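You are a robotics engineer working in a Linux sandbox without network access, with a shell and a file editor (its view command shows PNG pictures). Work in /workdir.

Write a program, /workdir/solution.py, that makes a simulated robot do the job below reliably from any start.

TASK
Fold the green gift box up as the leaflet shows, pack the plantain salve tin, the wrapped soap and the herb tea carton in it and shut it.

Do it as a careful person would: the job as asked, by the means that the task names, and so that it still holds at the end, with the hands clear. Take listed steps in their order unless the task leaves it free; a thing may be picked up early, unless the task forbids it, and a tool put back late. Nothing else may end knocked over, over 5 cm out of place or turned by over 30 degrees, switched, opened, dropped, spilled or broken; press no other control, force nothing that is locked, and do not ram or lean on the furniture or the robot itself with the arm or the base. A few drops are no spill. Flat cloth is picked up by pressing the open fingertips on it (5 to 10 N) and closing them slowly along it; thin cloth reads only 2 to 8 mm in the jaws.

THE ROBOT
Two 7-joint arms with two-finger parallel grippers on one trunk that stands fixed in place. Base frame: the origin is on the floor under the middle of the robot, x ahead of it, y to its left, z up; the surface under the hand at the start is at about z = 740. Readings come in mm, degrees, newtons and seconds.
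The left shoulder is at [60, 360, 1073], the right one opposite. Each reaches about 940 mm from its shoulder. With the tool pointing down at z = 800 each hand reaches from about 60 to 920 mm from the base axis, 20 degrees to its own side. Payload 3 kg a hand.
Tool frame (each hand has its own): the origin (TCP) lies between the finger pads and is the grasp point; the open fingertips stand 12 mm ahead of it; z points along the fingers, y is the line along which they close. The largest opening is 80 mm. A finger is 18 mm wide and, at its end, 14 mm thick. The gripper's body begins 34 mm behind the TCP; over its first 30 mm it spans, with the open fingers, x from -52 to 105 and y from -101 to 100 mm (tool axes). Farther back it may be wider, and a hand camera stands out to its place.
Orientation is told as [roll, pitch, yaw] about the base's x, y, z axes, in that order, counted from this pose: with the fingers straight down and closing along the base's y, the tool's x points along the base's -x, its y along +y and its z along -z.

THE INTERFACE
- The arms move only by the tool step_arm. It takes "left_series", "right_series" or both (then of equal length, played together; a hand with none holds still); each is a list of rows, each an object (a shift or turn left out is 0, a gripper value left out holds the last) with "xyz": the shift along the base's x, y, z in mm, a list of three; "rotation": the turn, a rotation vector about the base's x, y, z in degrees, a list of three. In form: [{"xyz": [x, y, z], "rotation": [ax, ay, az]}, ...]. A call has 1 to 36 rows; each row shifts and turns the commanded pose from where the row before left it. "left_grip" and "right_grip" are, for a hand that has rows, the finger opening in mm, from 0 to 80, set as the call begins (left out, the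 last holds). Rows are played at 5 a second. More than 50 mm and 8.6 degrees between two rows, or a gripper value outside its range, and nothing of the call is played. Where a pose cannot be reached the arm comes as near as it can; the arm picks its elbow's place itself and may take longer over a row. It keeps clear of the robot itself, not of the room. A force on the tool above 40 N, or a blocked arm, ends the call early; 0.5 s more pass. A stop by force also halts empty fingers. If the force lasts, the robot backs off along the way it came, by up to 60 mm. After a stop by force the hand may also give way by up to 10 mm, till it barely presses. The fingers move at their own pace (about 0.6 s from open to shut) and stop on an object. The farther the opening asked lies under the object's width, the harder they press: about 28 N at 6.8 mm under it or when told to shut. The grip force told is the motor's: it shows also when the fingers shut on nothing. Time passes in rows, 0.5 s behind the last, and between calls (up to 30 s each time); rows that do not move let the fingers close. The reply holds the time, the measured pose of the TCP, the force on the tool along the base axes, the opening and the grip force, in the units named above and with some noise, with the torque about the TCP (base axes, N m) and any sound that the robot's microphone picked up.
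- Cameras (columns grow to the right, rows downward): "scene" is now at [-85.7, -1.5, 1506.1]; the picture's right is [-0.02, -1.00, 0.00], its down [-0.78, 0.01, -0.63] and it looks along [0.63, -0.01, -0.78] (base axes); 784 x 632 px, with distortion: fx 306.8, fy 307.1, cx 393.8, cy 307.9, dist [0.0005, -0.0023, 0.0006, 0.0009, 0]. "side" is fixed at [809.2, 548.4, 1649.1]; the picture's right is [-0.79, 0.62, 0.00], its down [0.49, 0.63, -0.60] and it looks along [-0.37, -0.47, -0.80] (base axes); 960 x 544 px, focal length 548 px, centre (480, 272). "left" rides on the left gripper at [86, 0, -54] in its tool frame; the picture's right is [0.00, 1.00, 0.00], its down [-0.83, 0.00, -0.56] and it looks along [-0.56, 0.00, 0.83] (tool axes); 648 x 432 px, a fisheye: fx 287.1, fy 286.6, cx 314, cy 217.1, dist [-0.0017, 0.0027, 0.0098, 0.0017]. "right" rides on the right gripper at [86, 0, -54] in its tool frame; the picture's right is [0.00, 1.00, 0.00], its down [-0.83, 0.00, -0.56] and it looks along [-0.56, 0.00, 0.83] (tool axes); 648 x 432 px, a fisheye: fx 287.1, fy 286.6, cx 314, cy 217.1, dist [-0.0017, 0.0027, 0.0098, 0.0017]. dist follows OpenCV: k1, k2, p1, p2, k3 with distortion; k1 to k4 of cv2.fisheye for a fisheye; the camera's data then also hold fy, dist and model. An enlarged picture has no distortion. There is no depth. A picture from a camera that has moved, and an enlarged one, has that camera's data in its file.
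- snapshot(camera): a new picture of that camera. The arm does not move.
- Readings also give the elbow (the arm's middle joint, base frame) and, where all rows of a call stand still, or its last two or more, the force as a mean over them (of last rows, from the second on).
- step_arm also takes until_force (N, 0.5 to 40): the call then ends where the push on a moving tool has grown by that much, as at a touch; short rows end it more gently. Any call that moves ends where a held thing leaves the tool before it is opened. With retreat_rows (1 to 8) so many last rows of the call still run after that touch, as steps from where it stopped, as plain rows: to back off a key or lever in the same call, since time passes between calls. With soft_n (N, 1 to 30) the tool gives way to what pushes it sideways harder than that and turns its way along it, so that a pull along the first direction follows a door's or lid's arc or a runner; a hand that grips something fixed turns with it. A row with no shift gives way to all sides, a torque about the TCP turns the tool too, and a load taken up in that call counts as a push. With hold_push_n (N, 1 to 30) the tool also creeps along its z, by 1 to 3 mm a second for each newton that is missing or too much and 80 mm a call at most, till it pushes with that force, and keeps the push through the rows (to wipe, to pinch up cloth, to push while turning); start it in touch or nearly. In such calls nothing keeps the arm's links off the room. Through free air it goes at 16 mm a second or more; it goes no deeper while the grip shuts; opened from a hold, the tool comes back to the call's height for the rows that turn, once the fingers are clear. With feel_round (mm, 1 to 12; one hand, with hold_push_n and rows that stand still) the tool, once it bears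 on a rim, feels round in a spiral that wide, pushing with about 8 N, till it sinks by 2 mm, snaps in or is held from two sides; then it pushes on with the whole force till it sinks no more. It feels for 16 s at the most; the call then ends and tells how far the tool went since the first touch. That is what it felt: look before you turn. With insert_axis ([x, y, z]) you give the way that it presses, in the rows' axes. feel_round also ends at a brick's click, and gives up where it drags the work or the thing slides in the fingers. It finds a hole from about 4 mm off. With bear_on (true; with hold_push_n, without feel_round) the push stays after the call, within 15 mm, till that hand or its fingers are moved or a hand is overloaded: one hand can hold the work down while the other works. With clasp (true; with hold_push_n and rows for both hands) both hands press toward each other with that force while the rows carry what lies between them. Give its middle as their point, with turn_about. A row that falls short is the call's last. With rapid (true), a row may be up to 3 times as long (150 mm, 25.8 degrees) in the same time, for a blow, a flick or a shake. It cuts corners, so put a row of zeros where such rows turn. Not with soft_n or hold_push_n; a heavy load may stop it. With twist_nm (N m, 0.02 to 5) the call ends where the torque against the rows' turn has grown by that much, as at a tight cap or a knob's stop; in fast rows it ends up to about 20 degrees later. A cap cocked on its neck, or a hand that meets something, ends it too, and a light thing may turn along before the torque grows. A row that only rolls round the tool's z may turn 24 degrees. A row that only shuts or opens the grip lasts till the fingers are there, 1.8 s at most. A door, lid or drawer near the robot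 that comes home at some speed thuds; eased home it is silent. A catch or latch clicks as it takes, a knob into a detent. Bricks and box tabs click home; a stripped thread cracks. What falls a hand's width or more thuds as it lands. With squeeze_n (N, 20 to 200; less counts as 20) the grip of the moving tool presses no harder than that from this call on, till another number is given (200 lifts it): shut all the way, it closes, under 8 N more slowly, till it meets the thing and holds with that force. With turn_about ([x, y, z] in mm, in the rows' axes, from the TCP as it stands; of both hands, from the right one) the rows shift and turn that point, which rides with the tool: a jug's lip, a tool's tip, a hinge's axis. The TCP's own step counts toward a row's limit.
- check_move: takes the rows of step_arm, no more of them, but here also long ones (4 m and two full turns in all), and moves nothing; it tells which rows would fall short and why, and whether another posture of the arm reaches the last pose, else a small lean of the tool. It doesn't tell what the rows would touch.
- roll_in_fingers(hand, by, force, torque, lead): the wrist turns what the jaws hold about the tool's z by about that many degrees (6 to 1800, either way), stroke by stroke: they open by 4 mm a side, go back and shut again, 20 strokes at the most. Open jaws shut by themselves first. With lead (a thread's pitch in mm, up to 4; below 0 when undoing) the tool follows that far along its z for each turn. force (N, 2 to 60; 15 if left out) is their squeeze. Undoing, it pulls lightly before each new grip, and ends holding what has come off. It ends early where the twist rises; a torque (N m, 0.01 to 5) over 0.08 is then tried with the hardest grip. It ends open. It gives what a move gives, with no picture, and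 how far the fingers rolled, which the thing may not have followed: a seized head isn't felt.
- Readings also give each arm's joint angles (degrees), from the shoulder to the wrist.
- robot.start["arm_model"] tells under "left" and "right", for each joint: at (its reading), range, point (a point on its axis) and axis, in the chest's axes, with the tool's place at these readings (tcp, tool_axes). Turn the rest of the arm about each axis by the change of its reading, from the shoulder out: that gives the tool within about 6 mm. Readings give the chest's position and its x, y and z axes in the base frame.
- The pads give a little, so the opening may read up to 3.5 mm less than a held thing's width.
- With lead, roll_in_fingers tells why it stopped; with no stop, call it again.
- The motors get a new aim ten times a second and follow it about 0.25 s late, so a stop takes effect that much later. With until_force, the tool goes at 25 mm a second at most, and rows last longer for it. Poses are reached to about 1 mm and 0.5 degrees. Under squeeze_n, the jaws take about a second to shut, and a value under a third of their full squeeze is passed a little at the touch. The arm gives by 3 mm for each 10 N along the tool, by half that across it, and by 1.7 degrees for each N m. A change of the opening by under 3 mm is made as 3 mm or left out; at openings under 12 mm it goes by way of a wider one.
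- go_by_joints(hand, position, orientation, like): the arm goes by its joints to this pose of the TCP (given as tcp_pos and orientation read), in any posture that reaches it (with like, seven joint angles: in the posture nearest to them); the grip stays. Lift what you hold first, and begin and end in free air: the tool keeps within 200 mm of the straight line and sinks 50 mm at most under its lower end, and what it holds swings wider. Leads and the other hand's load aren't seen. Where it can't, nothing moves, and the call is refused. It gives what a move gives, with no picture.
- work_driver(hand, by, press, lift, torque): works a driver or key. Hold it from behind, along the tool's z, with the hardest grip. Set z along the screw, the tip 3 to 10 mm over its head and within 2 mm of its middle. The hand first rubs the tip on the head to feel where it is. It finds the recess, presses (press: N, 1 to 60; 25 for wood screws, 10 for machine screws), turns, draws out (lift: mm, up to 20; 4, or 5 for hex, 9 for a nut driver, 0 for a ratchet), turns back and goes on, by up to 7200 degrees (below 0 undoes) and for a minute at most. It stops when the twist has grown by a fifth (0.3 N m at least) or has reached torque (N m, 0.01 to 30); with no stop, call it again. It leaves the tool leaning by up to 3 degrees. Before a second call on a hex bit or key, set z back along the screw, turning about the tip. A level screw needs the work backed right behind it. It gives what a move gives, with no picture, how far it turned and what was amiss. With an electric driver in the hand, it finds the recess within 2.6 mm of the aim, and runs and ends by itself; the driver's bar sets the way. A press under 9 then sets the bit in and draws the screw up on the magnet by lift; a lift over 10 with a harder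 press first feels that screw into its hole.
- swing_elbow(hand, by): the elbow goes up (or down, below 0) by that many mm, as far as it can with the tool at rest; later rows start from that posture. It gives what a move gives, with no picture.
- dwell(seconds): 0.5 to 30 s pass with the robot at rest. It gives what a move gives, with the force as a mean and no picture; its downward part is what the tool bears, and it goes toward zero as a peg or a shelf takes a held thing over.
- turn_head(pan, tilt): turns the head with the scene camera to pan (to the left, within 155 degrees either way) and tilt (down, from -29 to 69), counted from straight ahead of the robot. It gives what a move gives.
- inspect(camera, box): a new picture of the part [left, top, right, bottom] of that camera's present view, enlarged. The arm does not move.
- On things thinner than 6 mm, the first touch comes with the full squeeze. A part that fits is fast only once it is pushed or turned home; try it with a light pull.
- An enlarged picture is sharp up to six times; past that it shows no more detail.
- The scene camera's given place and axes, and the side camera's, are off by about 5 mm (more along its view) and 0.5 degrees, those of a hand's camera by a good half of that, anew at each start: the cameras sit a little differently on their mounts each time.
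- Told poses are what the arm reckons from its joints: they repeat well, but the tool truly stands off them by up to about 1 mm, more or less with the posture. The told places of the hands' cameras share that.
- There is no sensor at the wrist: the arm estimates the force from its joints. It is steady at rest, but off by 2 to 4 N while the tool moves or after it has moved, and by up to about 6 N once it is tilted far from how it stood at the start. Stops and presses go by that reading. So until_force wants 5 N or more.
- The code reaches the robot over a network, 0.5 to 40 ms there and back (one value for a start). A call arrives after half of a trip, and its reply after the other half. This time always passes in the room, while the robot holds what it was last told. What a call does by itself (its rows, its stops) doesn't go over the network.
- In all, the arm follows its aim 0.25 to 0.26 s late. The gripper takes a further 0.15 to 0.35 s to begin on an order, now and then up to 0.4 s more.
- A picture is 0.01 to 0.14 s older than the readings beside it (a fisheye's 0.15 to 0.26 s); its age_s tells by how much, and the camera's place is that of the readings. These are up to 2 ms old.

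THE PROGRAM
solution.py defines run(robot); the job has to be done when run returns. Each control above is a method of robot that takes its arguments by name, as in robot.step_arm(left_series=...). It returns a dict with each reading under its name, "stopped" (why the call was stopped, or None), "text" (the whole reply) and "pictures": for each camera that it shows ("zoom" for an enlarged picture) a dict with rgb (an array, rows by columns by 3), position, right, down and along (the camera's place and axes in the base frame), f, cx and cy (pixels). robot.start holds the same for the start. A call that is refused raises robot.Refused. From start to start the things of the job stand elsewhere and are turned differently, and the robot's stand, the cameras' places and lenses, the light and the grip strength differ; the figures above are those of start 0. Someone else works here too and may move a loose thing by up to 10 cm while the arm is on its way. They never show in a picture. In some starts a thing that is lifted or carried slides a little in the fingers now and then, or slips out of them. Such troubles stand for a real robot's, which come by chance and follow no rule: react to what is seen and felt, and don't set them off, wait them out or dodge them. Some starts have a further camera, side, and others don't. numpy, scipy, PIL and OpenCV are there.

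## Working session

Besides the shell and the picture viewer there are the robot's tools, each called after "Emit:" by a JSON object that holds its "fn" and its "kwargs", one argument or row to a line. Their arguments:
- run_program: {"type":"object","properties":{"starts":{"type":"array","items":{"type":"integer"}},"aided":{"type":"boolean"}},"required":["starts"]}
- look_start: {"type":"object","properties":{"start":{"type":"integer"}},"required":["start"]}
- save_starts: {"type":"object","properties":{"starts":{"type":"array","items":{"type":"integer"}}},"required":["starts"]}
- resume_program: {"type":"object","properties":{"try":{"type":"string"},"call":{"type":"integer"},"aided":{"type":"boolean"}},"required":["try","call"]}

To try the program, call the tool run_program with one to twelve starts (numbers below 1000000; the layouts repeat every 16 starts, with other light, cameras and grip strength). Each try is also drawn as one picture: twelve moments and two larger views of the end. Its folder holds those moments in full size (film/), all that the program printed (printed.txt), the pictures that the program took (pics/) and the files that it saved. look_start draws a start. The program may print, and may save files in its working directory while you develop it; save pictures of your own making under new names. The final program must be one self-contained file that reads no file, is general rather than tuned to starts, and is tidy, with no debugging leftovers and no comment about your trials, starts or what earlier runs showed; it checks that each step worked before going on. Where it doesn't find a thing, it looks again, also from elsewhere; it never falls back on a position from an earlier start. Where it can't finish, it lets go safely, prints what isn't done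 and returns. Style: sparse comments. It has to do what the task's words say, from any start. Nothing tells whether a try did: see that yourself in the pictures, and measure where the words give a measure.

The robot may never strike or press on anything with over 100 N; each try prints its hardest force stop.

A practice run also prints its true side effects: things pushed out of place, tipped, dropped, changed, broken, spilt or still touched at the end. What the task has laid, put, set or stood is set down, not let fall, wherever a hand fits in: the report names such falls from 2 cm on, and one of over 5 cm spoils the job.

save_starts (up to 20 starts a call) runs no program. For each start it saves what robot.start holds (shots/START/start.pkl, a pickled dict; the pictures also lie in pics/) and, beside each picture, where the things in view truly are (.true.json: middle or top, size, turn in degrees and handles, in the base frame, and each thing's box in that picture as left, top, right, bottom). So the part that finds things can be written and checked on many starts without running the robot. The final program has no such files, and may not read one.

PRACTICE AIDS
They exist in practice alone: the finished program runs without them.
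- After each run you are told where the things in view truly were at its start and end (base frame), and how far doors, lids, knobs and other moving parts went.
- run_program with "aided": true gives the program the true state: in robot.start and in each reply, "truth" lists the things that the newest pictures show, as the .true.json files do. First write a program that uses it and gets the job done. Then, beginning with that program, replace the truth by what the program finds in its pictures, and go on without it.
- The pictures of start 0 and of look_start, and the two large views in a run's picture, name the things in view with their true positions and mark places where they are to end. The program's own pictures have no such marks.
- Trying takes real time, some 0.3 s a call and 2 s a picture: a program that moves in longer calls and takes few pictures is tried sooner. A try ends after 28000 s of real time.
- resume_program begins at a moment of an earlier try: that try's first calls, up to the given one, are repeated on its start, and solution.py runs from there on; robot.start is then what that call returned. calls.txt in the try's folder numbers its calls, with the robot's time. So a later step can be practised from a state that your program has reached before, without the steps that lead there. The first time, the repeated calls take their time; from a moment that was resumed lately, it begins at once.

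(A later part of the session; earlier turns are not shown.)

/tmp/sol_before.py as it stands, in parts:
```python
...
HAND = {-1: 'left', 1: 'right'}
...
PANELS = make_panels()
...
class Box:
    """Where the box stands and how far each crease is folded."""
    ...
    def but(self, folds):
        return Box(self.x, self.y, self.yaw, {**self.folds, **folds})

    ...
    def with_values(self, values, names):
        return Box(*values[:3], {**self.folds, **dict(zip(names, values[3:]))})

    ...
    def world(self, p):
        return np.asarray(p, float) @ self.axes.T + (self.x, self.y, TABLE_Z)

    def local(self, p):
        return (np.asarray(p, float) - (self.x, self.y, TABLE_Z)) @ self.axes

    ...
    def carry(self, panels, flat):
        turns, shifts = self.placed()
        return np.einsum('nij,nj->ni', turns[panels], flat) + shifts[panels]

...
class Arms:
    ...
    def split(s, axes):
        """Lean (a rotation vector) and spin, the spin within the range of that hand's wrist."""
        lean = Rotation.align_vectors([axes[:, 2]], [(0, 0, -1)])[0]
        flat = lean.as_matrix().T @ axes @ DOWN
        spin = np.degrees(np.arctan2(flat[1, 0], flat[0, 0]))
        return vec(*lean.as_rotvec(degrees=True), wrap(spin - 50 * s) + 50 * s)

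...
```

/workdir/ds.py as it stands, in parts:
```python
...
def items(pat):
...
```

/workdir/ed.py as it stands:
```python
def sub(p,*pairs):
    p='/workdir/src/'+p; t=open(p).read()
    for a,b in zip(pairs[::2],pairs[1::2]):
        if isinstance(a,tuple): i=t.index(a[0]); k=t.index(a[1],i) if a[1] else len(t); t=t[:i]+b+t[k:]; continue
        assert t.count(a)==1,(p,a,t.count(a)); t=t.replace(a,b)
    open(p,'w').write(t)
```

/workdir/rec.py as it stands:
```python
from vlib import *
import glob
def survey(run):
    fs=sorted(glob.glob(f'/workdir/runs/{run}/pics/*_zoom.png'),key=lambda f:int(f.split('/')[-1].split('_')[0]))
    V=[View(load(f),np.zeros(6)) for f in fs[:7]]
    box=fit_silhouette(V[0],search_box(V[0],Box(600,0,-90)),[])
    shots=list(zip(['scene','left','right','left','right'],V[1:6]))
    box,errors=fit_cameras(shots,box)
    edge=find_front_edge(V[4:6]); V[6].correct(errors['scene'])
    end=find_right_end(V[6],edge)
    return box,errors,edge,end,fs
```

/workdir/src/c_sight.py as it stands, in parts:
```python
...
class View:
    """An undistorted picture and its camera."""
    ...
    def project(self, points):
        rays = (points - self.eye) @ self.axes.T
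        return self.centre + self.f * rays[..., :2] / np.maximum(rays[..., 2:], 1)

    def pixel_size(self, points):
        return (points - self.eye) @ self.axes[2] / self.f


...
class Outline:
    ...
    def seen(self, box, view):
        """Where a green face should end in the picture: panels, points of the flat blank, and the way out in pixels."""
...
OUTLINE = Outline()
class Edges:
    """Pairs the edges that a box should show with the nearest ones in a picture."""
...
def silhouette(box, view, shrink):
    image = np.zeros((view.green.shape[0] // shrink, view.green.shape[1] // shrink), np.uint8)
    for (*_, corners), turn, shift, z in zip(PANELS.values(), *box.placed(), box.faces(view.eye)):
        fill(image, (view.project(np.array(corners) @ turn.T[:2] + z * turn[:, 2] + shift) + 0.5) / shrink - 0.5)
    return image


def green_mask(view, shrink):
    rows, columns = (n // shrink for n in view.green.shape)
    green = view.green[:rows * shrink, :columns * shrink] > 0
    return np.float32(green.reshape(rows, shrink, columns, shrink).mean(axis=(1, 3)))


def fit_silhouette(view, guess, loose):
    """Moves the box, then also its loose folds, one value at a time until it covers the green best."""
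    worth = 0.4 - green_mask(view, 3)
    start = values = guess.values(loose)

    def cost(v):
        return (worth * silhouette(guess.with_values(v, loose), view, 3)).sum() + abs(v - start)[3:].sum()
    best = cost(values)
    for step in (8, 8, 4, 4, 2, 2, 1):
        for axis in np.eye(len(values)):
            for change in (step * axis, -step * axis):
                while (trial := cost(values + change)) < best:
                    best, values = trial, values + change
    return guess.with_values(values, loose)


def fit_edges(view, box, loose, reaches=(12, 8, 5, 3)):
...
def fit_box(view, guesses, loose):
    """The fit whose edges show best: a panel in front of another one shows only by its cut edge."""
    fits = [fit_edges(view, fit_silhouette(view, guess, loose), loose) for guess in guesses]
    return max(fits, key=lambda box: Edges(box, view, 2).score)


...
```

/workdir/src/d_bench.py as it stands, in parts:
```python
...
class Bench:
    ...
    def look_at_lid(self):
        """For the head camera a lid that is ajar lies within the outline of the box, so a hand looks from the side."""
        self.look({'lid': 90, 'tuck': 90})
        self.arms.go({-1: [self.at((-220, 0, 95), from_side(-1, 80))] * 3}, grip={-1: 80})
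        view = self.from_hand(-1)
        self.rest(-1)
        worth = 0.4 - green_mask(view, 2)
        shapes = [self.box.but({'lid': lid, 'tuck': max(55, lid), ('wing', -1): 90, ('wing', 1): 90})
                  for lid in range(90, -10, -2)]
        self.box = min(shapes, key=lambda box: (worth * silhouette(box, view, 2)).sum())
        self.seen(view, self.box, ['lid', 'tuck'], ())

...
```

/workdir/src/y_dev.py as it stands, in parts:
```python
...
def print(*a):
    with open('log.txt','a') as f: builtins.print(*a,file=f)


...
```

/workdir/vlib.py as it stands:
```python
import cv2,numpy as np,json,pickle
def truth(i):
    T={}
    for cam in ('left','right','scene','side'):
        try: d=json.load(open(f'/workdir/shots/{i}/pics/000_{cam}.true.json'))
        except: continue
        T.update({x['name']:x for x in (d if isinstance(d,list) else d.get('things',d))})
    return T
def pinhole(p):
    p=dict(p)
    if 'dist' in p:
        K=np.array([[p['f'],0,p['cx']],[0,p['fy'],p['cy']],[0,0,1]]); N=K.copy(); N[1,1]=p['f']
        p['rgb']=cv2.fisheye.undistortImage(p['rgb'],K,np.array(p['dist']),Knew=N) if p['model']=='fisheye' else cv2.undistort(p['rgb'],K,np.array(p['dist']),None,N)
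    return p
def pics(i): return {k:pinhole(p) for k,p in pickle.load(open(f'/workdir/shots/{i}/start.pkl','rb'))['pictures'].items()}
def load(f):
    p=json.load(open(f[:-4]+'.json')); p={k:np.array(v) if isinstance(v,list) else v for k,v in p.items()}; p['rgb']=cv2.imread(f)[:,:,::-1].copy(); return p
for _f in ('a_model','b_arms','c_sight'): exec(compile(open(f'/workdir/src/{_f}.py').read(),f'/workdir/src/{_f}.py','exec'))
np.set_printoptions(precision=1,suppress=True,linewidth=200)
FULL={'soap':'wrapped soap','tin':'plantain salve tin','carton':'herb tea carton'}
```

```bash
cd /workdir && cat src/y_dev.py src/z_run.py final.sh dev.sh; cat src/b_arms.py
```

```text
import builtins
def print(*a):
    with open('log.txt','a') as f: builtins.print(*a,file=f)


np.set_printoptions(precision=1, suppress=True, linewidth=200)
NAMES = {'front wall': 'front', 'back wall': 'back', 'lid': 'lid', 'tuck flap': 'tuck'}
for _s, _h in HAND.items():
    NAMES.update({f'{_h} front ear': ('front ear', _s), f'{_h} back ear': ('back ear', _s), f'{_h} lid wing': ('wing', _s),
                  f'{_h} outer wall': ('outer', _s), f'{_h} wall top': ('top', _s), f'{_h} inner wall': ('inner', _s)})


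def short(n):
    return n if isinstance(n, str) else {'front ear': 'fe', 'back ear': 'be'}.get(n[0], n[0]) + 'LR'[n[1] > 0]


FULL={'soap':'wrapped soap','tin':'plantain salve tin','carton':'herb tea carton'}
import pickle
class Dev(Job):
    def __init__(self, robot):
        Job.__init__(self, robot)
        self.cams = {}; self.last = {}; self.cam = 'scene'; self.n = 0; self.peeking = False
        import traceback
        class Spy:
            def __getattr__(_, k): return getattr(robot, k)
            def step_arm(_, **k):
                r = robot.step_arm(**k)
                extra = [l[:90] for l in r['text'].split('\n') if l and not l.startswith(('left_', 'right_', 'left joints', 'right joints', 'time_s', 'chest', 'head', 'stops so'))]
                if extra: print(f"[{r['time_s']:.1f}] !", [f'{f.name}:{f.lineno}' for f in traceback.extract_stack() if f.name not in ('step_arm', 'move', 'go', 'traced', 'play')][-2:], *extra)
                return r
        self.arms.robot = Spy()

    def zoom(self, camera, box):
        r = self.robot.inspect(camera=camera, box=[int(v) for v in box])
        v = View(r['pictures']['zoom'], self.errors[camera]); v.truth = {x['name']: x for x in r.get('truth') or []}; v.n = self.n; v.camera = camera; self.n += 1
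        return v

    def found(self, view, name, score, spot, yaw, say=False):
        t = view.truth.get(FULL[name])
        if name == 'tin' and not say and score < .4 and view.camera == 'scene' and view.f < 900: return
        if say or view.camera != 'scene' or score < (.7 if name == 'tin' else .55) or t and np.linalg.norm(spot[:2] - t['centre'][:2]) > 5:
            print(f'  #{view.n} {view.camera} {name} {score:.2f} {spot[:2]}', *((spot[:2] - t['centre'][:2], round(wrap(yaw + 90 - t['yaw'], 180)) * (name != 'tin'), t['tilt']) if t else ()))

    def seen(self, view, box, loose, guesses):
        true = {NAMES[n[15:]]: x['now'] for n, x in view.truth.items() if 'now' in x}
        g = view.truth.get('green gift box'); t = self.arms.reply['time_s']
        print(f'[{t:.1f}] #{view.n} Box({box.x:.1f},{box.y:.1f},{box.yaw:.1f}) sh{Edges(box, view, 2.5).share:.2f}', vec(box.x - g['centre'][0], box.y - g['centre'][1], wrap(box.yaw - g['yaw'])) if g else '',
              *(f'{short(n)}={box.folds[n]:.0f}' + (f'/{true[n]:.0f}' if n in true else '') for n in PANELS if n in loose or abs(true.get(n, box.folds[n]) - box.folds[n]) > 4))
        if g:
            B = Box(*g['centre'][:2], g['yaw'])
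            inside = [f"{n}{B.local(x['centre']).round().astype(int)}{wrap(x['yaw'] - 90 - B.yaw, 180) * (n != 'tin'):.0f}/{x['tilt']}" for n in FULL if (x := view.truth.get(FULL[n])) and np.linalg.norm(B.local(x['centre'])) < 150]
            if inside and len(loose) < 2: print('   # in', *inside)
        pickle.dump(dict(prior=(self.box.x, self.box.y, self.box.yaw, self.box.folds), box=(box.x, box.y, box.yaw, box.folds), loose=loose, guesses=guesses, errors=self.errors, truth=view.truth, n=view.n,
                         edge=self.edge and (self.edge.x, self.edge.y, self.edge.yaw), right_end=self.right_end, middle=self.middle, t=t), open(f'look{view.n:03}.pkl', 'wb'))

    def trace(self):
        import traceback
        move = self.arms.move
        def traced(*a, **k):
            r = move(*a, **k)
            f = [f for f in traceback.extract_stack() if f.name not in ('traced', 'move', 'go', 'set_grip', 'bear', 'lift_off')][-1]
            self.peeking = True
            self.note(f'{f.name}:{f.lineno} ' + ' '.join(f'{HAND[s][0]}{self.box.local(self.arms.pose(s)[0]).round().astype(int)}F{(self.arms.force(s) @ self.box.axes).round().astype(int)}'.replace('  ', ' ').replace('  ', ' ') for s in HAND), None, (0, 0, 50), 240)
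            self.peeking = False
            return r
        self.arms.move = traced

    def restore(self):
        d = STATES[min(STATES, key=lambda t: abs(t - self.robot.start['time_s']))]
        self.errors = {k: vec(v) for k, v in d['errors'].items()}; self.box = Box(*d['box']); self.edge = Box(*d['edge']); self.right_end = d['right_end']; self.middle = d['middle']; self.loose = list(d['loose']); self.turn_head(0)

    def peek(self, P, size, cam):
        if cam not in self.cams or cam in ('left', 'right'):
            self.cams[cam] = self.robot.snapshot(camera=cam)['pictures'][cam]
        p = self.cams[cam]
        d = vec(P) - p['position']; z = d @ p['along']
        u, v = p['cx'] + p['f'] * (d @ p['right']) / z, p['cy'] + p['f'] * (d @ p['down']) / z
        H, W = p['rgb'].shape[:2]; h = size * p['f'] / z * .75; w = h * W / H
        r = self.robot.inspect(camera=cam, box=[int(max(0, u - w)), int(max(0, v - h)), int(min(W, u + w)), int(min(H, v + h))])
        self.n += 1
        return r.get('truth') or []

    def note(self, what, s=None, at=None, size=130, cam=None):
        t = f"[{self.arms.reply['time_s']:.0f}] {what}:"
        if s:
            t += f" {HAND[s][0]} p{self.box.local(self.arms.pose(s)[0])} e{(self.arms.pose(s)[0] - self.arms.aim[s][0]) @ self.box.axes} F{self.arms.force(s) @ self.box.axes} g{self.arms.opening(s)}"
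            if what == 'fail': t += f" q{vec(self.arms.reply[HAND[s] + '_joint angles']).round().astype(int)}"
        if at is not None and self.peeking:
            self.truth = self.peek(self.box.world(at), size, cam or self.cam)
            self.angles = {NAMES[x['name'][15:]]: x['now'] for x in self.truth if 'now' in x}
            t += ' ' + ' '.join(f'{short(n)}={a:.0f}' for n, a in self.angles.items() if abs(a - self.last.get(n, 0)) > 1.2); self.last.update({n: a for n, a in self.angles.items() if abs(a - self.last.get(n, 0)) > 1.2})
            for x in self.truth:
                if x['name'] == 'green gift box':
                    t += f" box{self.box.local(x['centre'])} yaw{wrap(x['yaw'] - self.box.yaw):.1f} tilt{x['tilt']}"
                    B = Box(*x['centre'][:2], x['yaw'])
                    t += ''.join(f" {n}{B.local(g['centre']).round().astype(int)}{wrap(g['yaw'] - 90 - B.yaw, 180) * (n != 'tin'):.0f}/{g['tilt']}" for n in FULL for g in self.truth if g['name'] == FULL[n] and np.linalg.norm(B.local(g['centre'])) < 150)
        print(t)

    def rod(self, what, s, cam=None):
        self.note(what, s, (80 * s, 0, 30), 60, cam or HAND[s])
        if not self.peeking: return
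        f = {n: self.angles.get((n, s), np.nan) for n in ('outer', 'top', 'inner')}
        print('      ', *f.values(), 'rod', self.box.but({(n, s): a for n, a in f.items()}).on(('inner', s), 212.8 * s, 0, 1.5)[::2].round(2), 'ff', self.arms.reply[HAND[s] + '_finger_force'])


def tray(*a):
    return Box(*a).but({n: 90 for n in PANELS if n not in ('floor', 'lid', 'tuck') and n[0] != 'wing'})


def run(robot):
    j = Dev(robot)
    try:
        main(j, j.arms)
    except (Trouble, robot.Refused) as e:
        import traceback
        for p in (print, builtins.print): p(e, [f'{f.name}:{f.lineno}' for f in traceback.extract_tb(e.__traceback__)][2:])
        for s in HAND: j.note('fail', s)


def run(robot):
    job = Job(robot)
    steps = [(job.fold, 'fold the box up'), (job.fill, 'pack the goods'), (job.shut, 'shut the lid')]
    for done, (step, _) in enumerate(steps):
        try:
            step()
        except (Trouble, robot.Refused) as trouble:
            print(f'Stopped: {trouble}. Not done:', ', '.join(name for _, name in steps[done:]))
            job.let_go()
            return
    print('The box is folded, packed and shut.')
#!/bin/bash
cd /workdir; cat src/[a-x]_*.py src/z_run.py | grep -v -E '^\s*self\.(note|rod|seen|found)\(' > solution.py; python3 -m py_compile solution.py
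#!/bin/bash
cd /workdir; cat src/[a-x]_*.py src/y_dev.py state.py ${1:-exp.py} > solution.py; python3 -m py_compile solution.py

TIP = 12.0  # from the TCP to the fingertips
DOWN = np.diag([-1.0, 1.0, -1.0])


class Trouble(Exception):
    """A step did not work out."""


def stance(spin=0, right=0, front=0):
    """A hand's axes in box axes. Unspun it closes along X with its camera in front; it leans right and to the front."""
    return rot('x', front) @ rot('y', right) @ rot('z', 90 + spin) @ DOWN


def from_side(s, lean):
    """Reaching in from side s, closing along Y, camera on top."""
    return stance(-90 * s, lean * s)


def camera_out(s, lean=0):
    """Upright on side s, closing along Y, camera away from the box."""
    return stance(90 * s, lean * s)


class Arms:
    """Moves the fingertips through poses, each a point and a matrix of tool axes in the base frame."""

    def __init__(self, robot):
        self.robot, self.reply = robot, robot.start
        self.aim = {s: self.pose(s) for s in HAND}
        self.bearing, self.clicks = {}, 0

    def pose(self, s):
        axes = Rotation.from_euler('xyz', self.reply[HAND[s] + '_orientation'], degrees=True).as_matrix() @ DOWN
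        return vec(self.reply[HAND[s] + '_tcp_pos']) + TIP * axes[:, 2], axes

    def force(self, s):
        return vec(self.reply[HAND[s] + '_ft_force'])

    def opening(self, s):
        return self.reply[HAND[s] + '_grip_width']

    def grips(self, s):
        return self.opening(s) > 1.5 and self.reply[HAND[s] + '_finger_force'] > 8

    def take(self, reply):
        self.reply = reply
        self.clicks += sum(line.count('click') for line in reply['text'].splitlines() if 'heard' in line)

    def wait(self, seconds):
        self.take(self.robot.dwell(seconds=seconds))

    @staticmethod
    def split(s, axes):
        """Lean (a rotation vector) and spin, the spin within the range of that hand's wrist."""
        lean = Rotation.align_vectors([axes[:, 2]], [(0, 0, -1)])[0]
        flat = lean.as_matrix().T @ axes @ DOWN
        spin = np.degrees(np.arctan2(flat[1, 0], flat[0, 0]))
        return vec(*lean.as_rotvec(degrees=True), wrap(spin - 50 * s) + 50 * s)

    @staticmethod
    def uncramped(s, point, axes):
        """Moves an upright pose in free air ahead if it is nearer to the shoulder than the elbow can bend."""
        if point[2] < TABLE_Z + 125 or axes[2, 2] > -cos(20):
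            return point, axes
        return vec(max(point[0], np.interp(-s * point[1], (100, 250), (330, 420))), point[1:]), axes

    def between(self, s, a, b, n):
        u, v = self.split(s, a[1]), self.split(s, b[1])
        for t in np.arange(1, n + 1) / n:
            w = u + t * (v - u)
            lean = Rotation.from_rotvec(w[:3], degrees=True).as_matrix()
            yield a[0] + t * (b[0] - a[0]), lean @ rot('z', w[3]) @ DOWN

    def plan(self, ways, step):
        """Cuts the ways into rows, equally many for both hands."""
        tracks = {s: [self.aim[s]] for s in ways}
        for i in range(max(map(len, ways.values()))):
            legs = {s: (tracks[s][-1], self.uncramped(s, *way[min(i, len(way) - 1)])) for s, way in ways.items()}
            shift = max(np.linalg.norm(b[0] - a[0]) for a, b in legs.values())
            turn = max(np.linalg.norm(self.split(s, b[1]) - self.split(s, a[1])) for s, (a, b) in legs.items())
            rows = int(np.ceil(max(1, shift / step, turn / 6.5) - 1e-6))
            for s, (a, b) in legs.items():
                tracks[s] += self.between(s, a, b, rows)
        return tracks

    def play(self, tracks, grip, options):
        """Plays one call's worth of rows. Returns why it stopped, if it did."""
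        call = {HAND[s] + '_grip': float(width) for s, width in grip.items()}
        for s, track in tracks.items():
            call[HAND[s] + '_series'] = [{'xyz': (q - p - TIP * (b - a)[:, 2]).tolist(),
                                          'rotation': Rotation.from_matrix(b @ a.T).as_rotvec(degrees=True).tolist()}
                                         for (p, a), (q, b) in zip(track, track[1:])]
        self.take(self.robot.step_arm(**call, **options))
        stopped, text = self.reply['stopped'], self.reply['text']
        short = [s for s in tracks if HAND[s] + ' hand out of reach' in text]
        for s, track in tracks.items():
            self.aim[s] = self.pose(s) if stopped or s in short else track[-1]
        if any(np.linalg.norm(self.aim[s][0] - tracks[s][-1][0]) > 10 for s in short):
            return stopped or 'out of reach'
        return stopped

    def move(self, ways, step=40, grip=None, carrying=False, **options):
        """ways: for each hand a list of poses, passed in step with the other's. Returns why it stopped, if it did.

        Fingers that bear on the card can chatter and trip the force stop; it then goes on more slowly.
        """
        tracks, grip, jolts = self.plan(ways, step), grip or {}, 0
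        self.bearing = {s: force for s, force in self.bearing.items() if s not in ways}
        while min(map(len, tracks.values())) > 1:
            part = {s: track[:37] for s, track in tracks.items()}
            stopped = self.play(part, grip, options)
            if not stopped:
                tracks = {s: track[36:] for s, track in tracks.items()}
                continue
            if 'passed its limit' in stopped and jolts < 3:
                jolts, step = jolts + 1, min(step, 8)
            elif carrying or 'left the tool' not in stopped:
                return stopped
            self.bear_again()
            away = sum(np.linalg.norm([p - self.aim[s][0] for p, _ in part[s][:-1]], axis=1) for s in ways)
            tracks = self.plan({s: track[away.argmin() + 1:] for s, track in tracks.items()}, step)
        return None

    def bear_again(self):
        """A stop makes a holding hand give way."""
        for s, force in list(self.bearing.items()):
            aim = self.aim[s]
            self.wait(0.5)
            self.aim[s] = self.pose(s)
            self.bear(s, force)
            self.aim[s] = aim

    def go(self, ways, step=40, grip=None, **options):
        stopped = self.move(ways, step, grip, **options)
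        if stopped:
            raise Trouble(f'a move was cut short: {stopped}')

    def swing(self, s, pose, like):
        """Goes by the joints, into the posture nearest to like (given for the right arm)."""
        point, axes = pose
        self.reply = self.robot.go_by_joints(
            hand=HAND[s], position=(point - TIP * axes[:, 2]).tolist(),
            orientation=Rotation.from_matrix(axes @ DOWN).as_euler('xyz', degrees=True).tolist(),
            like=(vec(like) * (s, 1, s, 1, s, 1, s)).tolist())
        self.aim[s] = self.pose(s) if self.reply['stopped'] else pose

    def set_grip(self, s, width, rows=5, **options):
        self.go({s: [self.aim[s]] * rows}, grip={s: width}, **options)

    def shifted(self, s, *shift):
        return self.aim[s][0] + vec(*shift), self.aim[s][1]

    def bear(self, s, force):
        """Leaves the hand pressing down with this force."""
        for _ in range(8):
            missing = force - self.force(s)[2]
            if missing > 2.5:
                self.go({s: [self.shifted(s, 0, 0, -missing / 3)]}, 2.5)
        self.bearing[s] = force

    def lift_off(self, s, height):
        sunk = self.pose(s)[0][2] - self.aim[s][0][2]
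        self.go({s: [self.shifted(s, 0, 0, dz) for dz in (*np.linspace(1, sunk + 3, 5), sunk + height, sunk + height)]})
        if np.linalg.norm(self.pose(s)[0] - self.aim[s][0]) > 3:
            self.aim[s] = self.pose(s)
```

```bash
cd /workdir && cat > t104.py <<'E'
from rec import *
box,errors,edge,end,fs=survey('101_start104')
middle=np.clip(end-385,-80,0)
tray={n: 90 for n in PANELS if n not in ('floor', 'lid', 'tuck') and n[0] != 'wing'}
V={int(f.split('/')[-1].split('_')[0]):f for f in fs}
def view(n): return View(load(V[n]),errors['scene'])
v=view(536)
b=Box(*edge.world((middle,82,0))[:2],edge.yaw).but(tray)
loose=['lid']
b=fit_box(v,[b],loose)
def show(n,b,v): print(n,round(b.x,1),round(b.y,1),round(b.yaw,1),{k:round(float(b.folds[k])) for k in loose},round(Edges(b,v,2.5).share,2))
show(536,b,v)
seq=[(561,{('wing',1):93}),(582,{'tuck':50})]+[(n,{('wing',-1):93}) for n in (603,623,644,665)]
ims=[]
for n,w in seq:
    loose+= [k for k in w if k not in loose]
    v=view(n)
    gs=[w,{k:(a+b.folds[k])/2 for k,a in w.items()},{}]
    for g in gs:
        s=fit_silhouette(v,b.but(g),loose); e=fit_edges(v,s,loose)
        print('   ',[round(float(s.folds[k])) for k in loose],[round(float(e.folds[k])) for k in loose],Edges(e,v,2).score)
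    b=fit_box(v,[b.but(g) for g in gs],loose)
    show(n,b,v)
    if n in (603,665):
        im=cv2.imread(V[n]); K=3
        m=im.copy(); m[v.green>0]=(0,255,0)
        for a in (im,m):
            a=cv2.resize(a,None,fx=K,fy=K,interpolation=cv2.INTER_CUBIC)
            p,f,_=OUTLINE.seen(b,v)
            for q in v.project(b.carry(p,f)): cv2.circle(a,tuple(np.int32((q+.5)*K-.5)),1,(0,0,255),-1)
            ims.append(a[200*K:400*K,270*K:550*K])
cv2.imwrite('v/t104.png',np.vstack([np.hstack(ims[:2]),np.hstack(ims[2:])]))
print(b.local(v.eye))
E
python3 t104.py
```

```text
536 513.6 -2.7 -92.2 {'lid': 1} 0.85
    [3, 93] [2, 93] 272
    [3, 94] [2, 94] 273
    [1, -4] [2, -4] 255
561 514.0 -1.9 -92.0 {'lid': 2, ('wing', 1): 94} 0.89
    [7, 94, 50] [5, 94, 53] 276
    [10, 96, 31] [4, 96, 31] 175
    [18, 96, 9] [7, 96, 34] 215
582 514.2 -1.8 -92.2 {'lid': 5, ('wing', 1): 94, 'tuck': 53} 0.88
    [5, 94, 53, 95] [4, 94, 52, 98] 249
    [5, 94, 53, 94] [4, 94, 52, 94] 232
    [6, 96, 53, -3] [4, 96, 52, -3] 276
603 514.5 -1.7 -91.8 {'lid': 4, ('wing', 1): 96, 'tuck': 52, ('wing', -1): -3} 0.84
    [6, 96, 52, 98] [3, 96, 52, 98] 253
    [6, 96, 52, 98] [3, 96, 52, 98] 253
    [6, 96, 52, -2] [3, 96, 52, -2] 277
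623 514.5 -1.8 -91.9 {'lid': 3, ('wing', 1): 96, 'tuck': 52, ('wing', -1): -2} 0.85
    [5, 96, 52, 99] [3, 96, 52, 99] 249
    [5, 96, 52, 100] [3, 96, 52, 100] 249
    [5, 96, 52, -12] [3, 96, 52, -12] 272
644 514.6 -2.0 -91.9 {'lid': 3, ('wing', 1): 96, 'tuck': 52, ('wing', -1): -12} 0.85
    [3, 96, 54, 96] [3, 96, 52, 96] 248
    [3, 96, 54, 96] [3, 96, 52, 96] 248
    [3, 96, 54, -24] [3, 96, 52, -24] 273
665 514.7 -2.0 -91.9 {'lid': 3, ('wing', 1): 96, 'tuck': 52, ('wing', -1): -24} 0.85
[  17.2 -596.4  770.6]
```

View /workdir/v/t104.png

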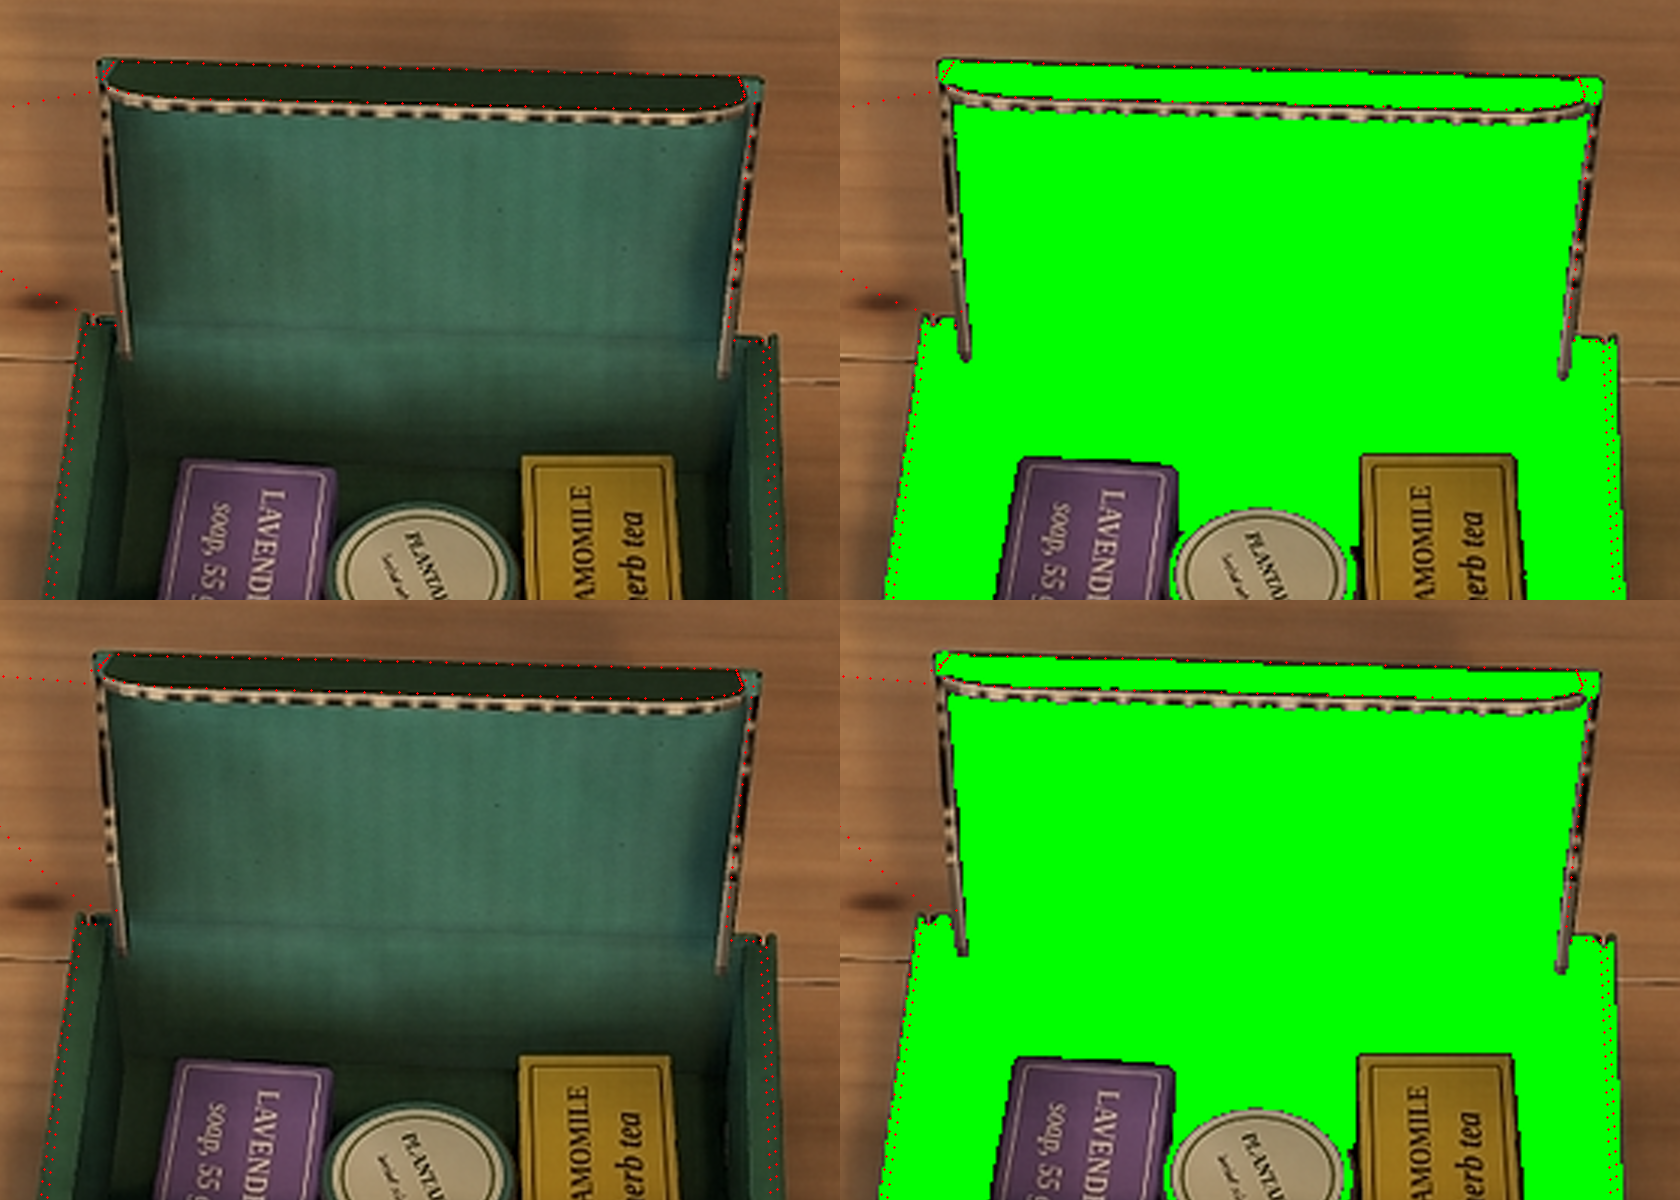

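```bash
cd /workdir && cat ds.py; ls runs/*/look*.pkl 2>/dev/null | wc -l; find runs -name 'look*.pkl' | wc -l; find runs -name 'look*.pkl' | cut -d/ -f2 | cut -d_ -f1 | sort | uniq -c | tr '\n' ' '; nproc; cat t88j.py
```

```text
"""dataset of goods views with truth from logs"""
import re,glob,pickle
from vlib import *
def items(pat):
    for d in sorted(glob.glob(f'/workdir/runs/{pat}')):
        z=sorted(glob.glob(d+'/pics/*zoom.png'),key=lambda f:int(f.split('/')[-1].split('_')[0])); looks=[pickle.load(open(f,'rb')) for f in sorted(glob.glob(d+'/look*.pkl'))]
        for l in open(d+'/log.txt'):
            m=re.match(r'  #(\d+) (\w+) (\w+) ([\d.]+) \[([^\]]*)\] \[([^\]]*)\] (-?\d+)',l)
            if not m: continue
            n=int(m[1]); spot=np.array(m[5].split(),float); err=np.array(m[6].split(),float)
            lk=max((k for k in looks if k['n']<=n),key=lambda k:k['n'],default=looks[0])
            yield dict(run=d.split('/')[-1],n=n,cam=m[2],name=m[3],score=float(m[4]),true=spot-err,err=err,dyaw=int(m[7]),png=z[n],look=lk)
2245
2245
     13 049      14 051       3 056      40 058      78 061       6 064      14 065       6 066     145 067       5 072       4 073       4 075     172 077     234 079       8 081     208 082     234 083     211 085       5 087     353 088       5 089       1 090       6 091       3 093     315 094       2 099     156 100 2
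from vlib import *
import glob,sys,re
from multiprocessing import Pool
np.set_printoptions(legacy='1.25')
old={}; exec(open('keep/final_095.py').read(),old)
def one(ns,P):
    V=[ns['View'](p,np.zeros(6)) for p in P]; B=ns['Box']
    blank=ns['fit_silhouette'](V[0],ns['search_box'](V[0],B(600,0,-90)),[])
    shots=list(zip(['scene','left','right','left','right'],V[1:6]))
    b,err=ns['fit_cameras'](shots,blank)
    return b,err,min(ns['Edges'](b,v,5).share for v in V[1:])
def go(run):
    fs=sorted(glob.glob(f'{run}/pics/*_zoom.png'),key=lambda f:int(f.split('/')[-1].split('_')[0]))
    P=[load(f) for f in fs[:6]]
    res=[]
    for ns in (old,globals()):
        b,err,sh=one(ns,P); d=[];fo=[];shs=[]
        for lk in sorted(glob.glob(f'{run}/look*.pkl'))[::2]:
            L=pickle.load(open(lk,'rb')); g=L['truth'].get('green gift box'); p=load(fs[L['n']])
            if not g or p['position'][2]<1300: continue
            v=ns['View'](p,err['scene']); q=ns['fit_edges'](v,ns['Box'](*L['box']),L['loose'],(5,3))
            d.append((q.x-g['centre'][0],q.y-g['centre'][1])); shs.append(ns['Edges'](q,v,2.5).share)
        res.append((np.mean(d,axis=0),abs(np.array(d)).max(),sh,min(shs)))
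    return run,res
if __name__=='__main__':
    A=[]
    with Pool(2) as p:
        for r,res in p.imap(go,sorted(glob.glob('runs/094_*')+glob.glob('runs/088_*'))):
            print(r[5:],*('| %s max %.1f survey %.2f looks %.2f'%x for x in res)); A.append([x[0] for x in res])
    print(np.round(np.mean(A,axis=0),2).tolist(),np.round(np.std(A,axis=0),2).tolist())
```

```bash
cd /workdir && cat > t104b.py <<'E'
from vlib import *
import glob,sys
from multiprocessing import Pool
cv2.setNumThreads(1)
def bare(b,v):
    px=v.pixel_size(b.world((0,0,0)))
    s=silhouette(b,v,1); g=np.uint8(v.green>0)
    far=cv2.distanceTransform(1-g,cv2.DIST_L2,5)*px>3
    out=cv2.distanceTransform(1-s,cv2.DIST_L2,5)*px>3
    return ((0.4-green_mask(v,3))*silhouette(b,v,3)).sum()*9*px*px, (far&(s>0)).sum()*px*px, (out&(g>0)).sum()*px*px, px
def go(run):
    fs=sorted(glob.glob(f'{run}/pics/*_zoom.png'),key=lambda f:int(f.split('/')[-1].split('_')[0]))
    res=[]
    for lk in sorted(glob.glob(f'{run}/look*.pkl')):
        L=pickle.load(open(lk,'rb'))
        if not L['guesses'] or not L['truth'] or L['n']>=len(fs): continue
        p=load(fs[L['n']])
        if p['position'][2]<1300: continue
        v=View(p,L['errors']['scene']); prior=Box(*L['prior']); c=[]
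        for g in (*L['guesses'],{}):
            try:
                b=fit_edges(v,fit_silhouette(v,prior.but(g),L['loose']),L['loose'])
                c.append(dict(box=(b.x,b.y,b.yaw,b.folds),score=Edges(b,v,2).score,area=bare(b,v)))
            except Trouble: pass
        res.append(dict(run=run,n=L['n'],png=fs[L['n']],truth=L['truth'],loose=L['loose'],guesses=L['guesses'],c=c,errors=L['errors']))
    return res
if __name__=='__main__':
    runs=[r for k in ('067','077','079','082','083','085','088','094','100') for r in sorted(glob.glob(f'runs/{k}_*'))]
    with Pool(2) as p: A=sum(p.map(go,runs,1),[])
    pickle.dump(A,open('v/fits.pkl','wb')); print(len(A))
E
OMP_NUM_THREADS=1 timeout 570 python3 t104b.py
```

```text
962
```

```bash
cd /workdir && cat > t104c.py <<'E'
from vlib import *
A=pickle.load(open('v/fits.pkl','rb'))
NAMES = {'front wall': 'front', 'back wall': 'back', 'lid': 'lid', 'tuck flap': 'tuck'}
for _s, _h in HAND.items():
    NAMES.update({f'{_h} front ear': ('front ear', _s), f'{_h} back ear': ('back ear', _s), f'{_h} lid wing': ('wing', _s),
                  f'{_h} outer wall': ('outer', _s), f'{_h} wall top': ('top', _s), f'{_h} inner wall': ('inner', _s)})
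for a in A:
    a['true']={NAMES[n[15:]]: x['now'] for n, x in a['truth'].items() if 'now' in x}
    for c in a['c']: c['err']=max([abs(c['box'][3][k]-a['true'][k]) for k in a['guesses'][0] if k in a['true']] or [0])
A=[a for a in A if a['c']]
def ev(f,show=False):
    E=[]
    for a in A:
        c=max(a['c'],key=f); E.append(c['err'])
        if show and c['err']>8: print(a['run'][5:],a['n'],{k:round(a['true'].get(k,-99)) for k in a['guesses'][0]},[([round(c['box'][3][k]) for k in a['guesses'][0]],int(c['score']),int(c['area'][1])) for c in a['c']])
    E=np.array(E); return E.mean().round(2),[(E>t).sum() for t in (5,8,12,20)]
if __name__=='__main__':
    np.set_printoptions(legacy='1.25')
    print('best',ev(lambda c:-c['err'])); print('now',ev(lambda c:c['score'],True))
    for k in (5,10,20,40):
        print(k,ev(lambda c:c['score']-c['area'][0]/k),ev(lambda c:c['score']-c['area'][1]/k),ev(lambda c:c['score']-(c['area'][1]+c['area'][2])/k))
    # margins against gross errors
    for name,f in (('now',lambda c:c['score']),('bare/10',lambda c:c['score']-c['area'][1]/10),('sil/10',lambda c:c['score']-c['area'][0]/10)):
        M={}
        for a in A:
            good=[f(c) for c in a['c'] if c['err']<10]; bad=[f(c) for c in a['c'] if c['err']>=15]
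            if good and bad: M.setdefault(str(a['guesses'][0]),[]).append(max(good)-max(bad))
        print(name)
        for k,v in M.items(): print('  ',k,len(v),np.sort(v)[:5].round())
E
python3 t104c.py
```

```text
best (1.2, [30, 11, 6, 3])
067_start11 74 {('outer', -1): 90, ('top', -1): 70, ('inner', -1): 109} [([88, 90, 90], 389, 5), ([89, 45, 45], 357, 3), ([94, 0, 0], 305, 0)]
077_start14 69 {('outer', -1): 39} [([58], 305, 647), ([58], 305, 647), ([58], 305, 647)]
079_start29 106 {('wing', 1): 100} [([90], 310, 5280), ([90], 310, 5280), ([90], 310, 5280)]
079_start29 109 {('wing', 1): 102} [([92], 324, 5331), ([92], 324, 5331), ([92], 324, 5331)]
079_start31 96 {('wing', 1): 99} [([91], 322, 4341), ([91], 322, 4341), ([91], 322, 4341)]
082_start39 152 {('wing', 1): 98} [([94], 259, 4533), ([90], 264, 4617), ([-1], 245, 7069)]
082_start41 97 {'tuck': 53} [([41], 255, 4750), ([25], 167, 7550), ([29], 177, 4792)]
083_start40 43 {'back': 9} [([74], -244, 13531), ([51], -94, 12344), ([-8], 180, 887)]
083_start40 44 {'back': 11} [([66], -95, 10826), ([57], -105, 9161), ([-12], 158, 1539)]
083_start40 45 {'back': 12} [([75], -106, 8904), ([23], -104, 7063), ([-16], 138, 2091)]
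083_start47 49 {('front ear', -1): 76, ('back ear', -1): -99} [([84, 79], 451, 11), ([66, 79], 439, 11), ([-1, -15], 396, 1174)]
085_start40 105 {('wing', -1): 98} [([98], 262, 5215), ([98], 262, 5215), ([2], 282, 7683)]
085_start40 111 {('wing', -1): 99} [([100], 274, 5203), ([98], 278, 5205), ([1], 285, 7681)]
085_start52 103 {('wing', 1): 96} [([93], 295, 5792), ([88], 300, 5769), ([1], 262, 8103)]
094_start82 116 {'lid': 0, 'tuck': 54} [([91, 90], 167, 5801), ([2, 99], 317, 5853)]
now (1.49, [39, 15, 9, 6])
5 (1.29, [36, 14, 8, 4]) (1.45, [34, 14, 9, 5]) (1.45, [34, 14, 9, 5])
10 (1.27, [37, 13, 7, 4]) (1.45, [34, 14, 9, 5]) (1.45, [34, 14, 9, 5])
20 (1.28, [37, 13, 7, 4]) (1.29, [38, 14, 8, 4]) (1.29, [38, 14, 8, 4])
40 (1.28, [37, 13, 7, 4]) (1.28, [37, 13, 7, 4]) (1.28, [37, 13, 7, 4])
now
   {('front ear', 1): 81, ('back ear', 1): 81} 65 [ 7 12 12 16 39]
   {('front ear', -1): 81, ('back ear', -1): 81} 70 [10 13 14 17 37]
   {('outer', 1): 90, ('top', 1): 90, ('inner', 1): 90} 6 [10 16 17 26 28]
   {('outer', -1): 90, ('top', -1): 90, ('inner', -1): 90} 5 [23 27 28 29 35]
   {('wing', 1): 90} 22 [12 52 52 53 53]
   {('wing', -1): 90} 22 [43 44 46 47 48]
   {'tuck': 50} 10 [25 57 74 80 89]
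   {'lid': 90, 'tuck': 90} 9 [13 19 25 41 41]
   {'front': 86} 3 [114 115 122]
   {('wing', 1): 93} 51 [ 1  5  7  8 15]
   {('wing', -1): 93} 54 [-20  -7   0   1   1]
bare/10
   {('front ear', 1): 81, ('back ear', 1): 81} 65 [ 7. 12. 12. 16. 52.]
   {('front ear', -1): 81, ('back ear', -1): 81} 70 [10. 13. 14. 17. 49.]
   {('outer', 1): 90, ('top', 1): 90, ('inner', 1): 90} 6 [ 8. 16. 16. 26. 28.]
   {('outer', -1): 90, ('top', -1): 90, ('inner', -1): 90} 5 [23. 27. 28. 29. 35.]
   {('wing', 1): 90} 22 [116. 234. 251. 252. 255.]
   {('wing', -1): 90} 22 [200. 204. 205. 208. 209.]
   {'tuck': 50} 10 [25. 57. 75. 83. 92.]
   {'lid': 90, 'tuck': 90} 9 [13. 19. 25. 41. 41.]
   {'front': 86} 3 [114. 115. 122.]
   {('wing', 1): 93} 51 [235. 248. 248. 249. 250.]
   {('wing', -1): 93} 54 [ -0.  18.  26.  84. 113.]
sil/10
   {('front ear', 1): 81, ('back ear', 1): 81} 65 [ 7. 12. 12. 16. 53.]
   {('front ear', -1): 81, ('back ear', -1): 81} 70 [10. 14. 16. 17. 46.]
   {('outer', 1): 90, ('top', 1): 90, ('inner', 1): 90} 6 [ 7. 14. 14. 14. 20.]
   {('outer', -1): 90, ('top', -1): 90, ('inner', -1): 90} 5 [20. 26. 27. 34. 35.]
   {('wing', 1): 90} 22 [ 95. 110. 132. 142. 143.]
   {('wing', -1): 90} 22 [112. 113. 116. 119. 120.]
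   {'tuck': 50} 10 [25. 59. 73. 78. 91.]
   {'lid': 90, 'tuck': 90} 9 [23. 35. 41. 43. 55.]
   {'front': 86} 3 [112. 116. 118.]
   {('wing', 1): 93} 51 [ 98. 107. 113. 114. 114.]
   {('wing', -1): 93} 54 [ 2. 27. 30. 31. 66.]
```

```bash
cd /workdir && cat > e1.py <<'E'
from ed import sub
sub('c_sight.py','''def fit_silhouette(view, guess, loose):
    """Moves the box, then also its loose folds, one value at a time until it covers the green best."""
    worth = 0.4 - green_mask(view, 3)
''','''def cover_score(view, shrink=3):
    """A function that tells how well a box covers the green, and nothing else."""
    worth = green_mask(view, shrink) - 0.4
    return lambda box: (worth * silhouette(box, view, shrink)).sum()


def fit_silhouette(view, guess, loose):
    """Moves the box, then also its loose folds, one value at a time until it covers the green best."""
    cover = cover_score(view)
''')
sub('c_sight.py','''        return (worth * silhouette(guess.with_values(v, loose), view, 3)).sum() + abs(v - start)[3:].sum()
''','''        return abs(v - start)[3:].sum() - cover(guess.with_values(v, loose))
''')
sub('c_sight.py','''    """The fit whose edges show best: a panel in front of another one shows only by its cut edge."""
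    fits = [fit_edges(view, fit_silhouette(view, guess, loose), loose) for guess in guesses]
    return max(fits, key=lambda box: Edges(box, view, 2).score)
''','''    """The best fit by cover and by edges: a panel in front of another one shows only by its cut edge."""
    cover = cover_score(view)
    fits = [fit_edges(view, fit_silhouette(view, guess, loose), loose) for guess in guesses]
    return max(fits, key=lambda box: cover(box) / 3 + Edges(box, view, 2).score)
''')
sub('d_bench.py','''        worth = 0.4 - green_mask(view, 2)
''','')
sub('d_bench.py','''min(shapes, key=lambda box: (worth * silhouette(box, view, 2)).sum())''','''max(shapes, key=cover_score(view, 2))''')
E
python3 e1.py; python3 t104.py | grep -v '^   '
cat > t104d.py <<'E'
from t104c import *
np.set_printoptions(legacy='1.25')
f=lambda c:c['score']-c['area'][0]/(9*c['area'][3]**2)/3
print(ev(f))
for a in A:
    good=[f(c) for c in a['c'] if c['err']<10]; bad=[f(c) for c in a['c'] if c['err']>=12]
    if good and bad and max(good)-max(bad)<15: print(a['run'][5:],a['n'],{k:round(a['true'].get(k,-99)) for k in a['guesses'][0]},[([round(c['box'][3][k]) for k in a['guesses'][0]],int(c['score']),int(f(c))) for c in a['c']])
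E
python3 t104d.py
```

```text
536 513.6 -2.7 -92.2 {'lid': 1} 0.85
561 514.0 -1.9 -92.0 {'lid': 2, ('wing', 1): 94} 0.89
582 514.2 -1.8 -92.2 {'lid': 5, ('wing', 1): 94, 'tuck': 53} 0.88
603 514.5 -2.2 -92.2 {'lid': 4, ('wing', 1): 94, 'tuck': 52, ('wing', -1): 98} 0.88
623 514.6 -2.4 -92.2 {'lid': 3, ('wing', 1): 96, 'tuck': 52, ('wing', -1): 96} 0.88
644 514.7 -2.6 -92.3 {'lid': 3, ('wing', 1): 96, 'tuck': 52, ('wing', -1): 97} 0.88
665 514.7 -2.6 -92.3 {'lid': 3, ('wing', 1): 96, 'tuck': 52, ('wing', -1): 97} 0.87
[  20.7 -596.3  770.6]
(1.28, [37, 13, 7, 4])
067_start11 59 {('outer', 1): 90, ('top', 1): 88, ('inner', 1): 91} [([88, 90, 90], 405, 2024), ([90, 45, 45], 395, 2016), ([95, 0, 0], 378, 1998)]
067_start2 48 {('front ear', -1): 77, ('back ear', -1): 78} [([77, 79], 442, 2470), ([43, 79], 432, 2460), ([-1, -9], 396, 2399)]
077_start8 45 {('front ear', 1): 77, ('back ear', 1): -99} [([81, 80], 467, 2698), ([65, 78], 461, 2692), ([0, -6], 417, 2616)]
079_start24 41 {('front ear', 1): 78, ('back ear', 1): -99} [([81, 79], 421, 2564), ([65, 79], 415, 2553), ([0, -9], 370, 2479)]
079_start28 53 {('front ear', 1): 80, ('back ear', 1): -99} [([79, 80], 466, 2668), ([40, 79], 454, 2656), ([0, -7], 416, 2589)]
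079_start31 41 {('front ear', 1): 78, ('back ear', 1): 80} [([81, 80], 476, 2581), ([65, 80], 468, 2573), ([-1, -15], 424, 2499)]
083_start35 54 {('front ear', 1): 78, ('back ear', 1): -99} [([81, 78], 451, 2614), ([65, 78], 443, 2605), ([0, -7], 402, 2534)]
083_start35 57 {('front ear', -1): 78, ('back ear', -1): -99} [([81, 78], 432, 2559), ([66, 78], 420, 2547), ([-1, -8], 387, 2483)]
083_start38 44 {('front ear', 1): 61, ('back ear', 1): -99} [([81, 60], 466, 2545), ([61, 60], 478, 2557), ([0, -20], 417, 2475)]
083_start38 47 {('front ear', 1): 78, ('back ear', 1): -99} [([81, 81], 474, 2524), ([71, 81], 468, 2518), ([61, 81], 467, 2517)]
083_start47 46 {('front ear', 1): 78, ('back ear', 1): 78} [([81, 78], 473, 2612), ([65, 78], 467, 2607), ([0, -12], 423, 2531)]
085_start39 55 {('front ear', -1): 79, ('back ear', -1): -99} [([85, 79], 458, 2591), ([43, 79], 444, 2576), ([-1, -15], 403, 2509)]
085_start40 114 {('wing', -1): 99} [([97], 258, 984), ([97], 258, 984), ([-80], 257, 982)]
088_start74 53 {('front ear', -1): 78, ('back ear', -1): 80} [([81, 81], 442, 2426), ([63, 81], 432, 2416), ([-1, -12], 391, 2348)]
094_start82 56 {('front ear', -1): 77, ('back ear', -1): 77} [([78, 77], 452, 2544), ([43, 76], 439, 2531), ([-1, -9], 401, 2467)]
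094_start84 60 {('front ear', 1): 80, ('back ear', 1): 80} [([81, 80], 425, 2536), ([65, 80], 417, 2528), ([-1, -15], 373, 2453)]
```

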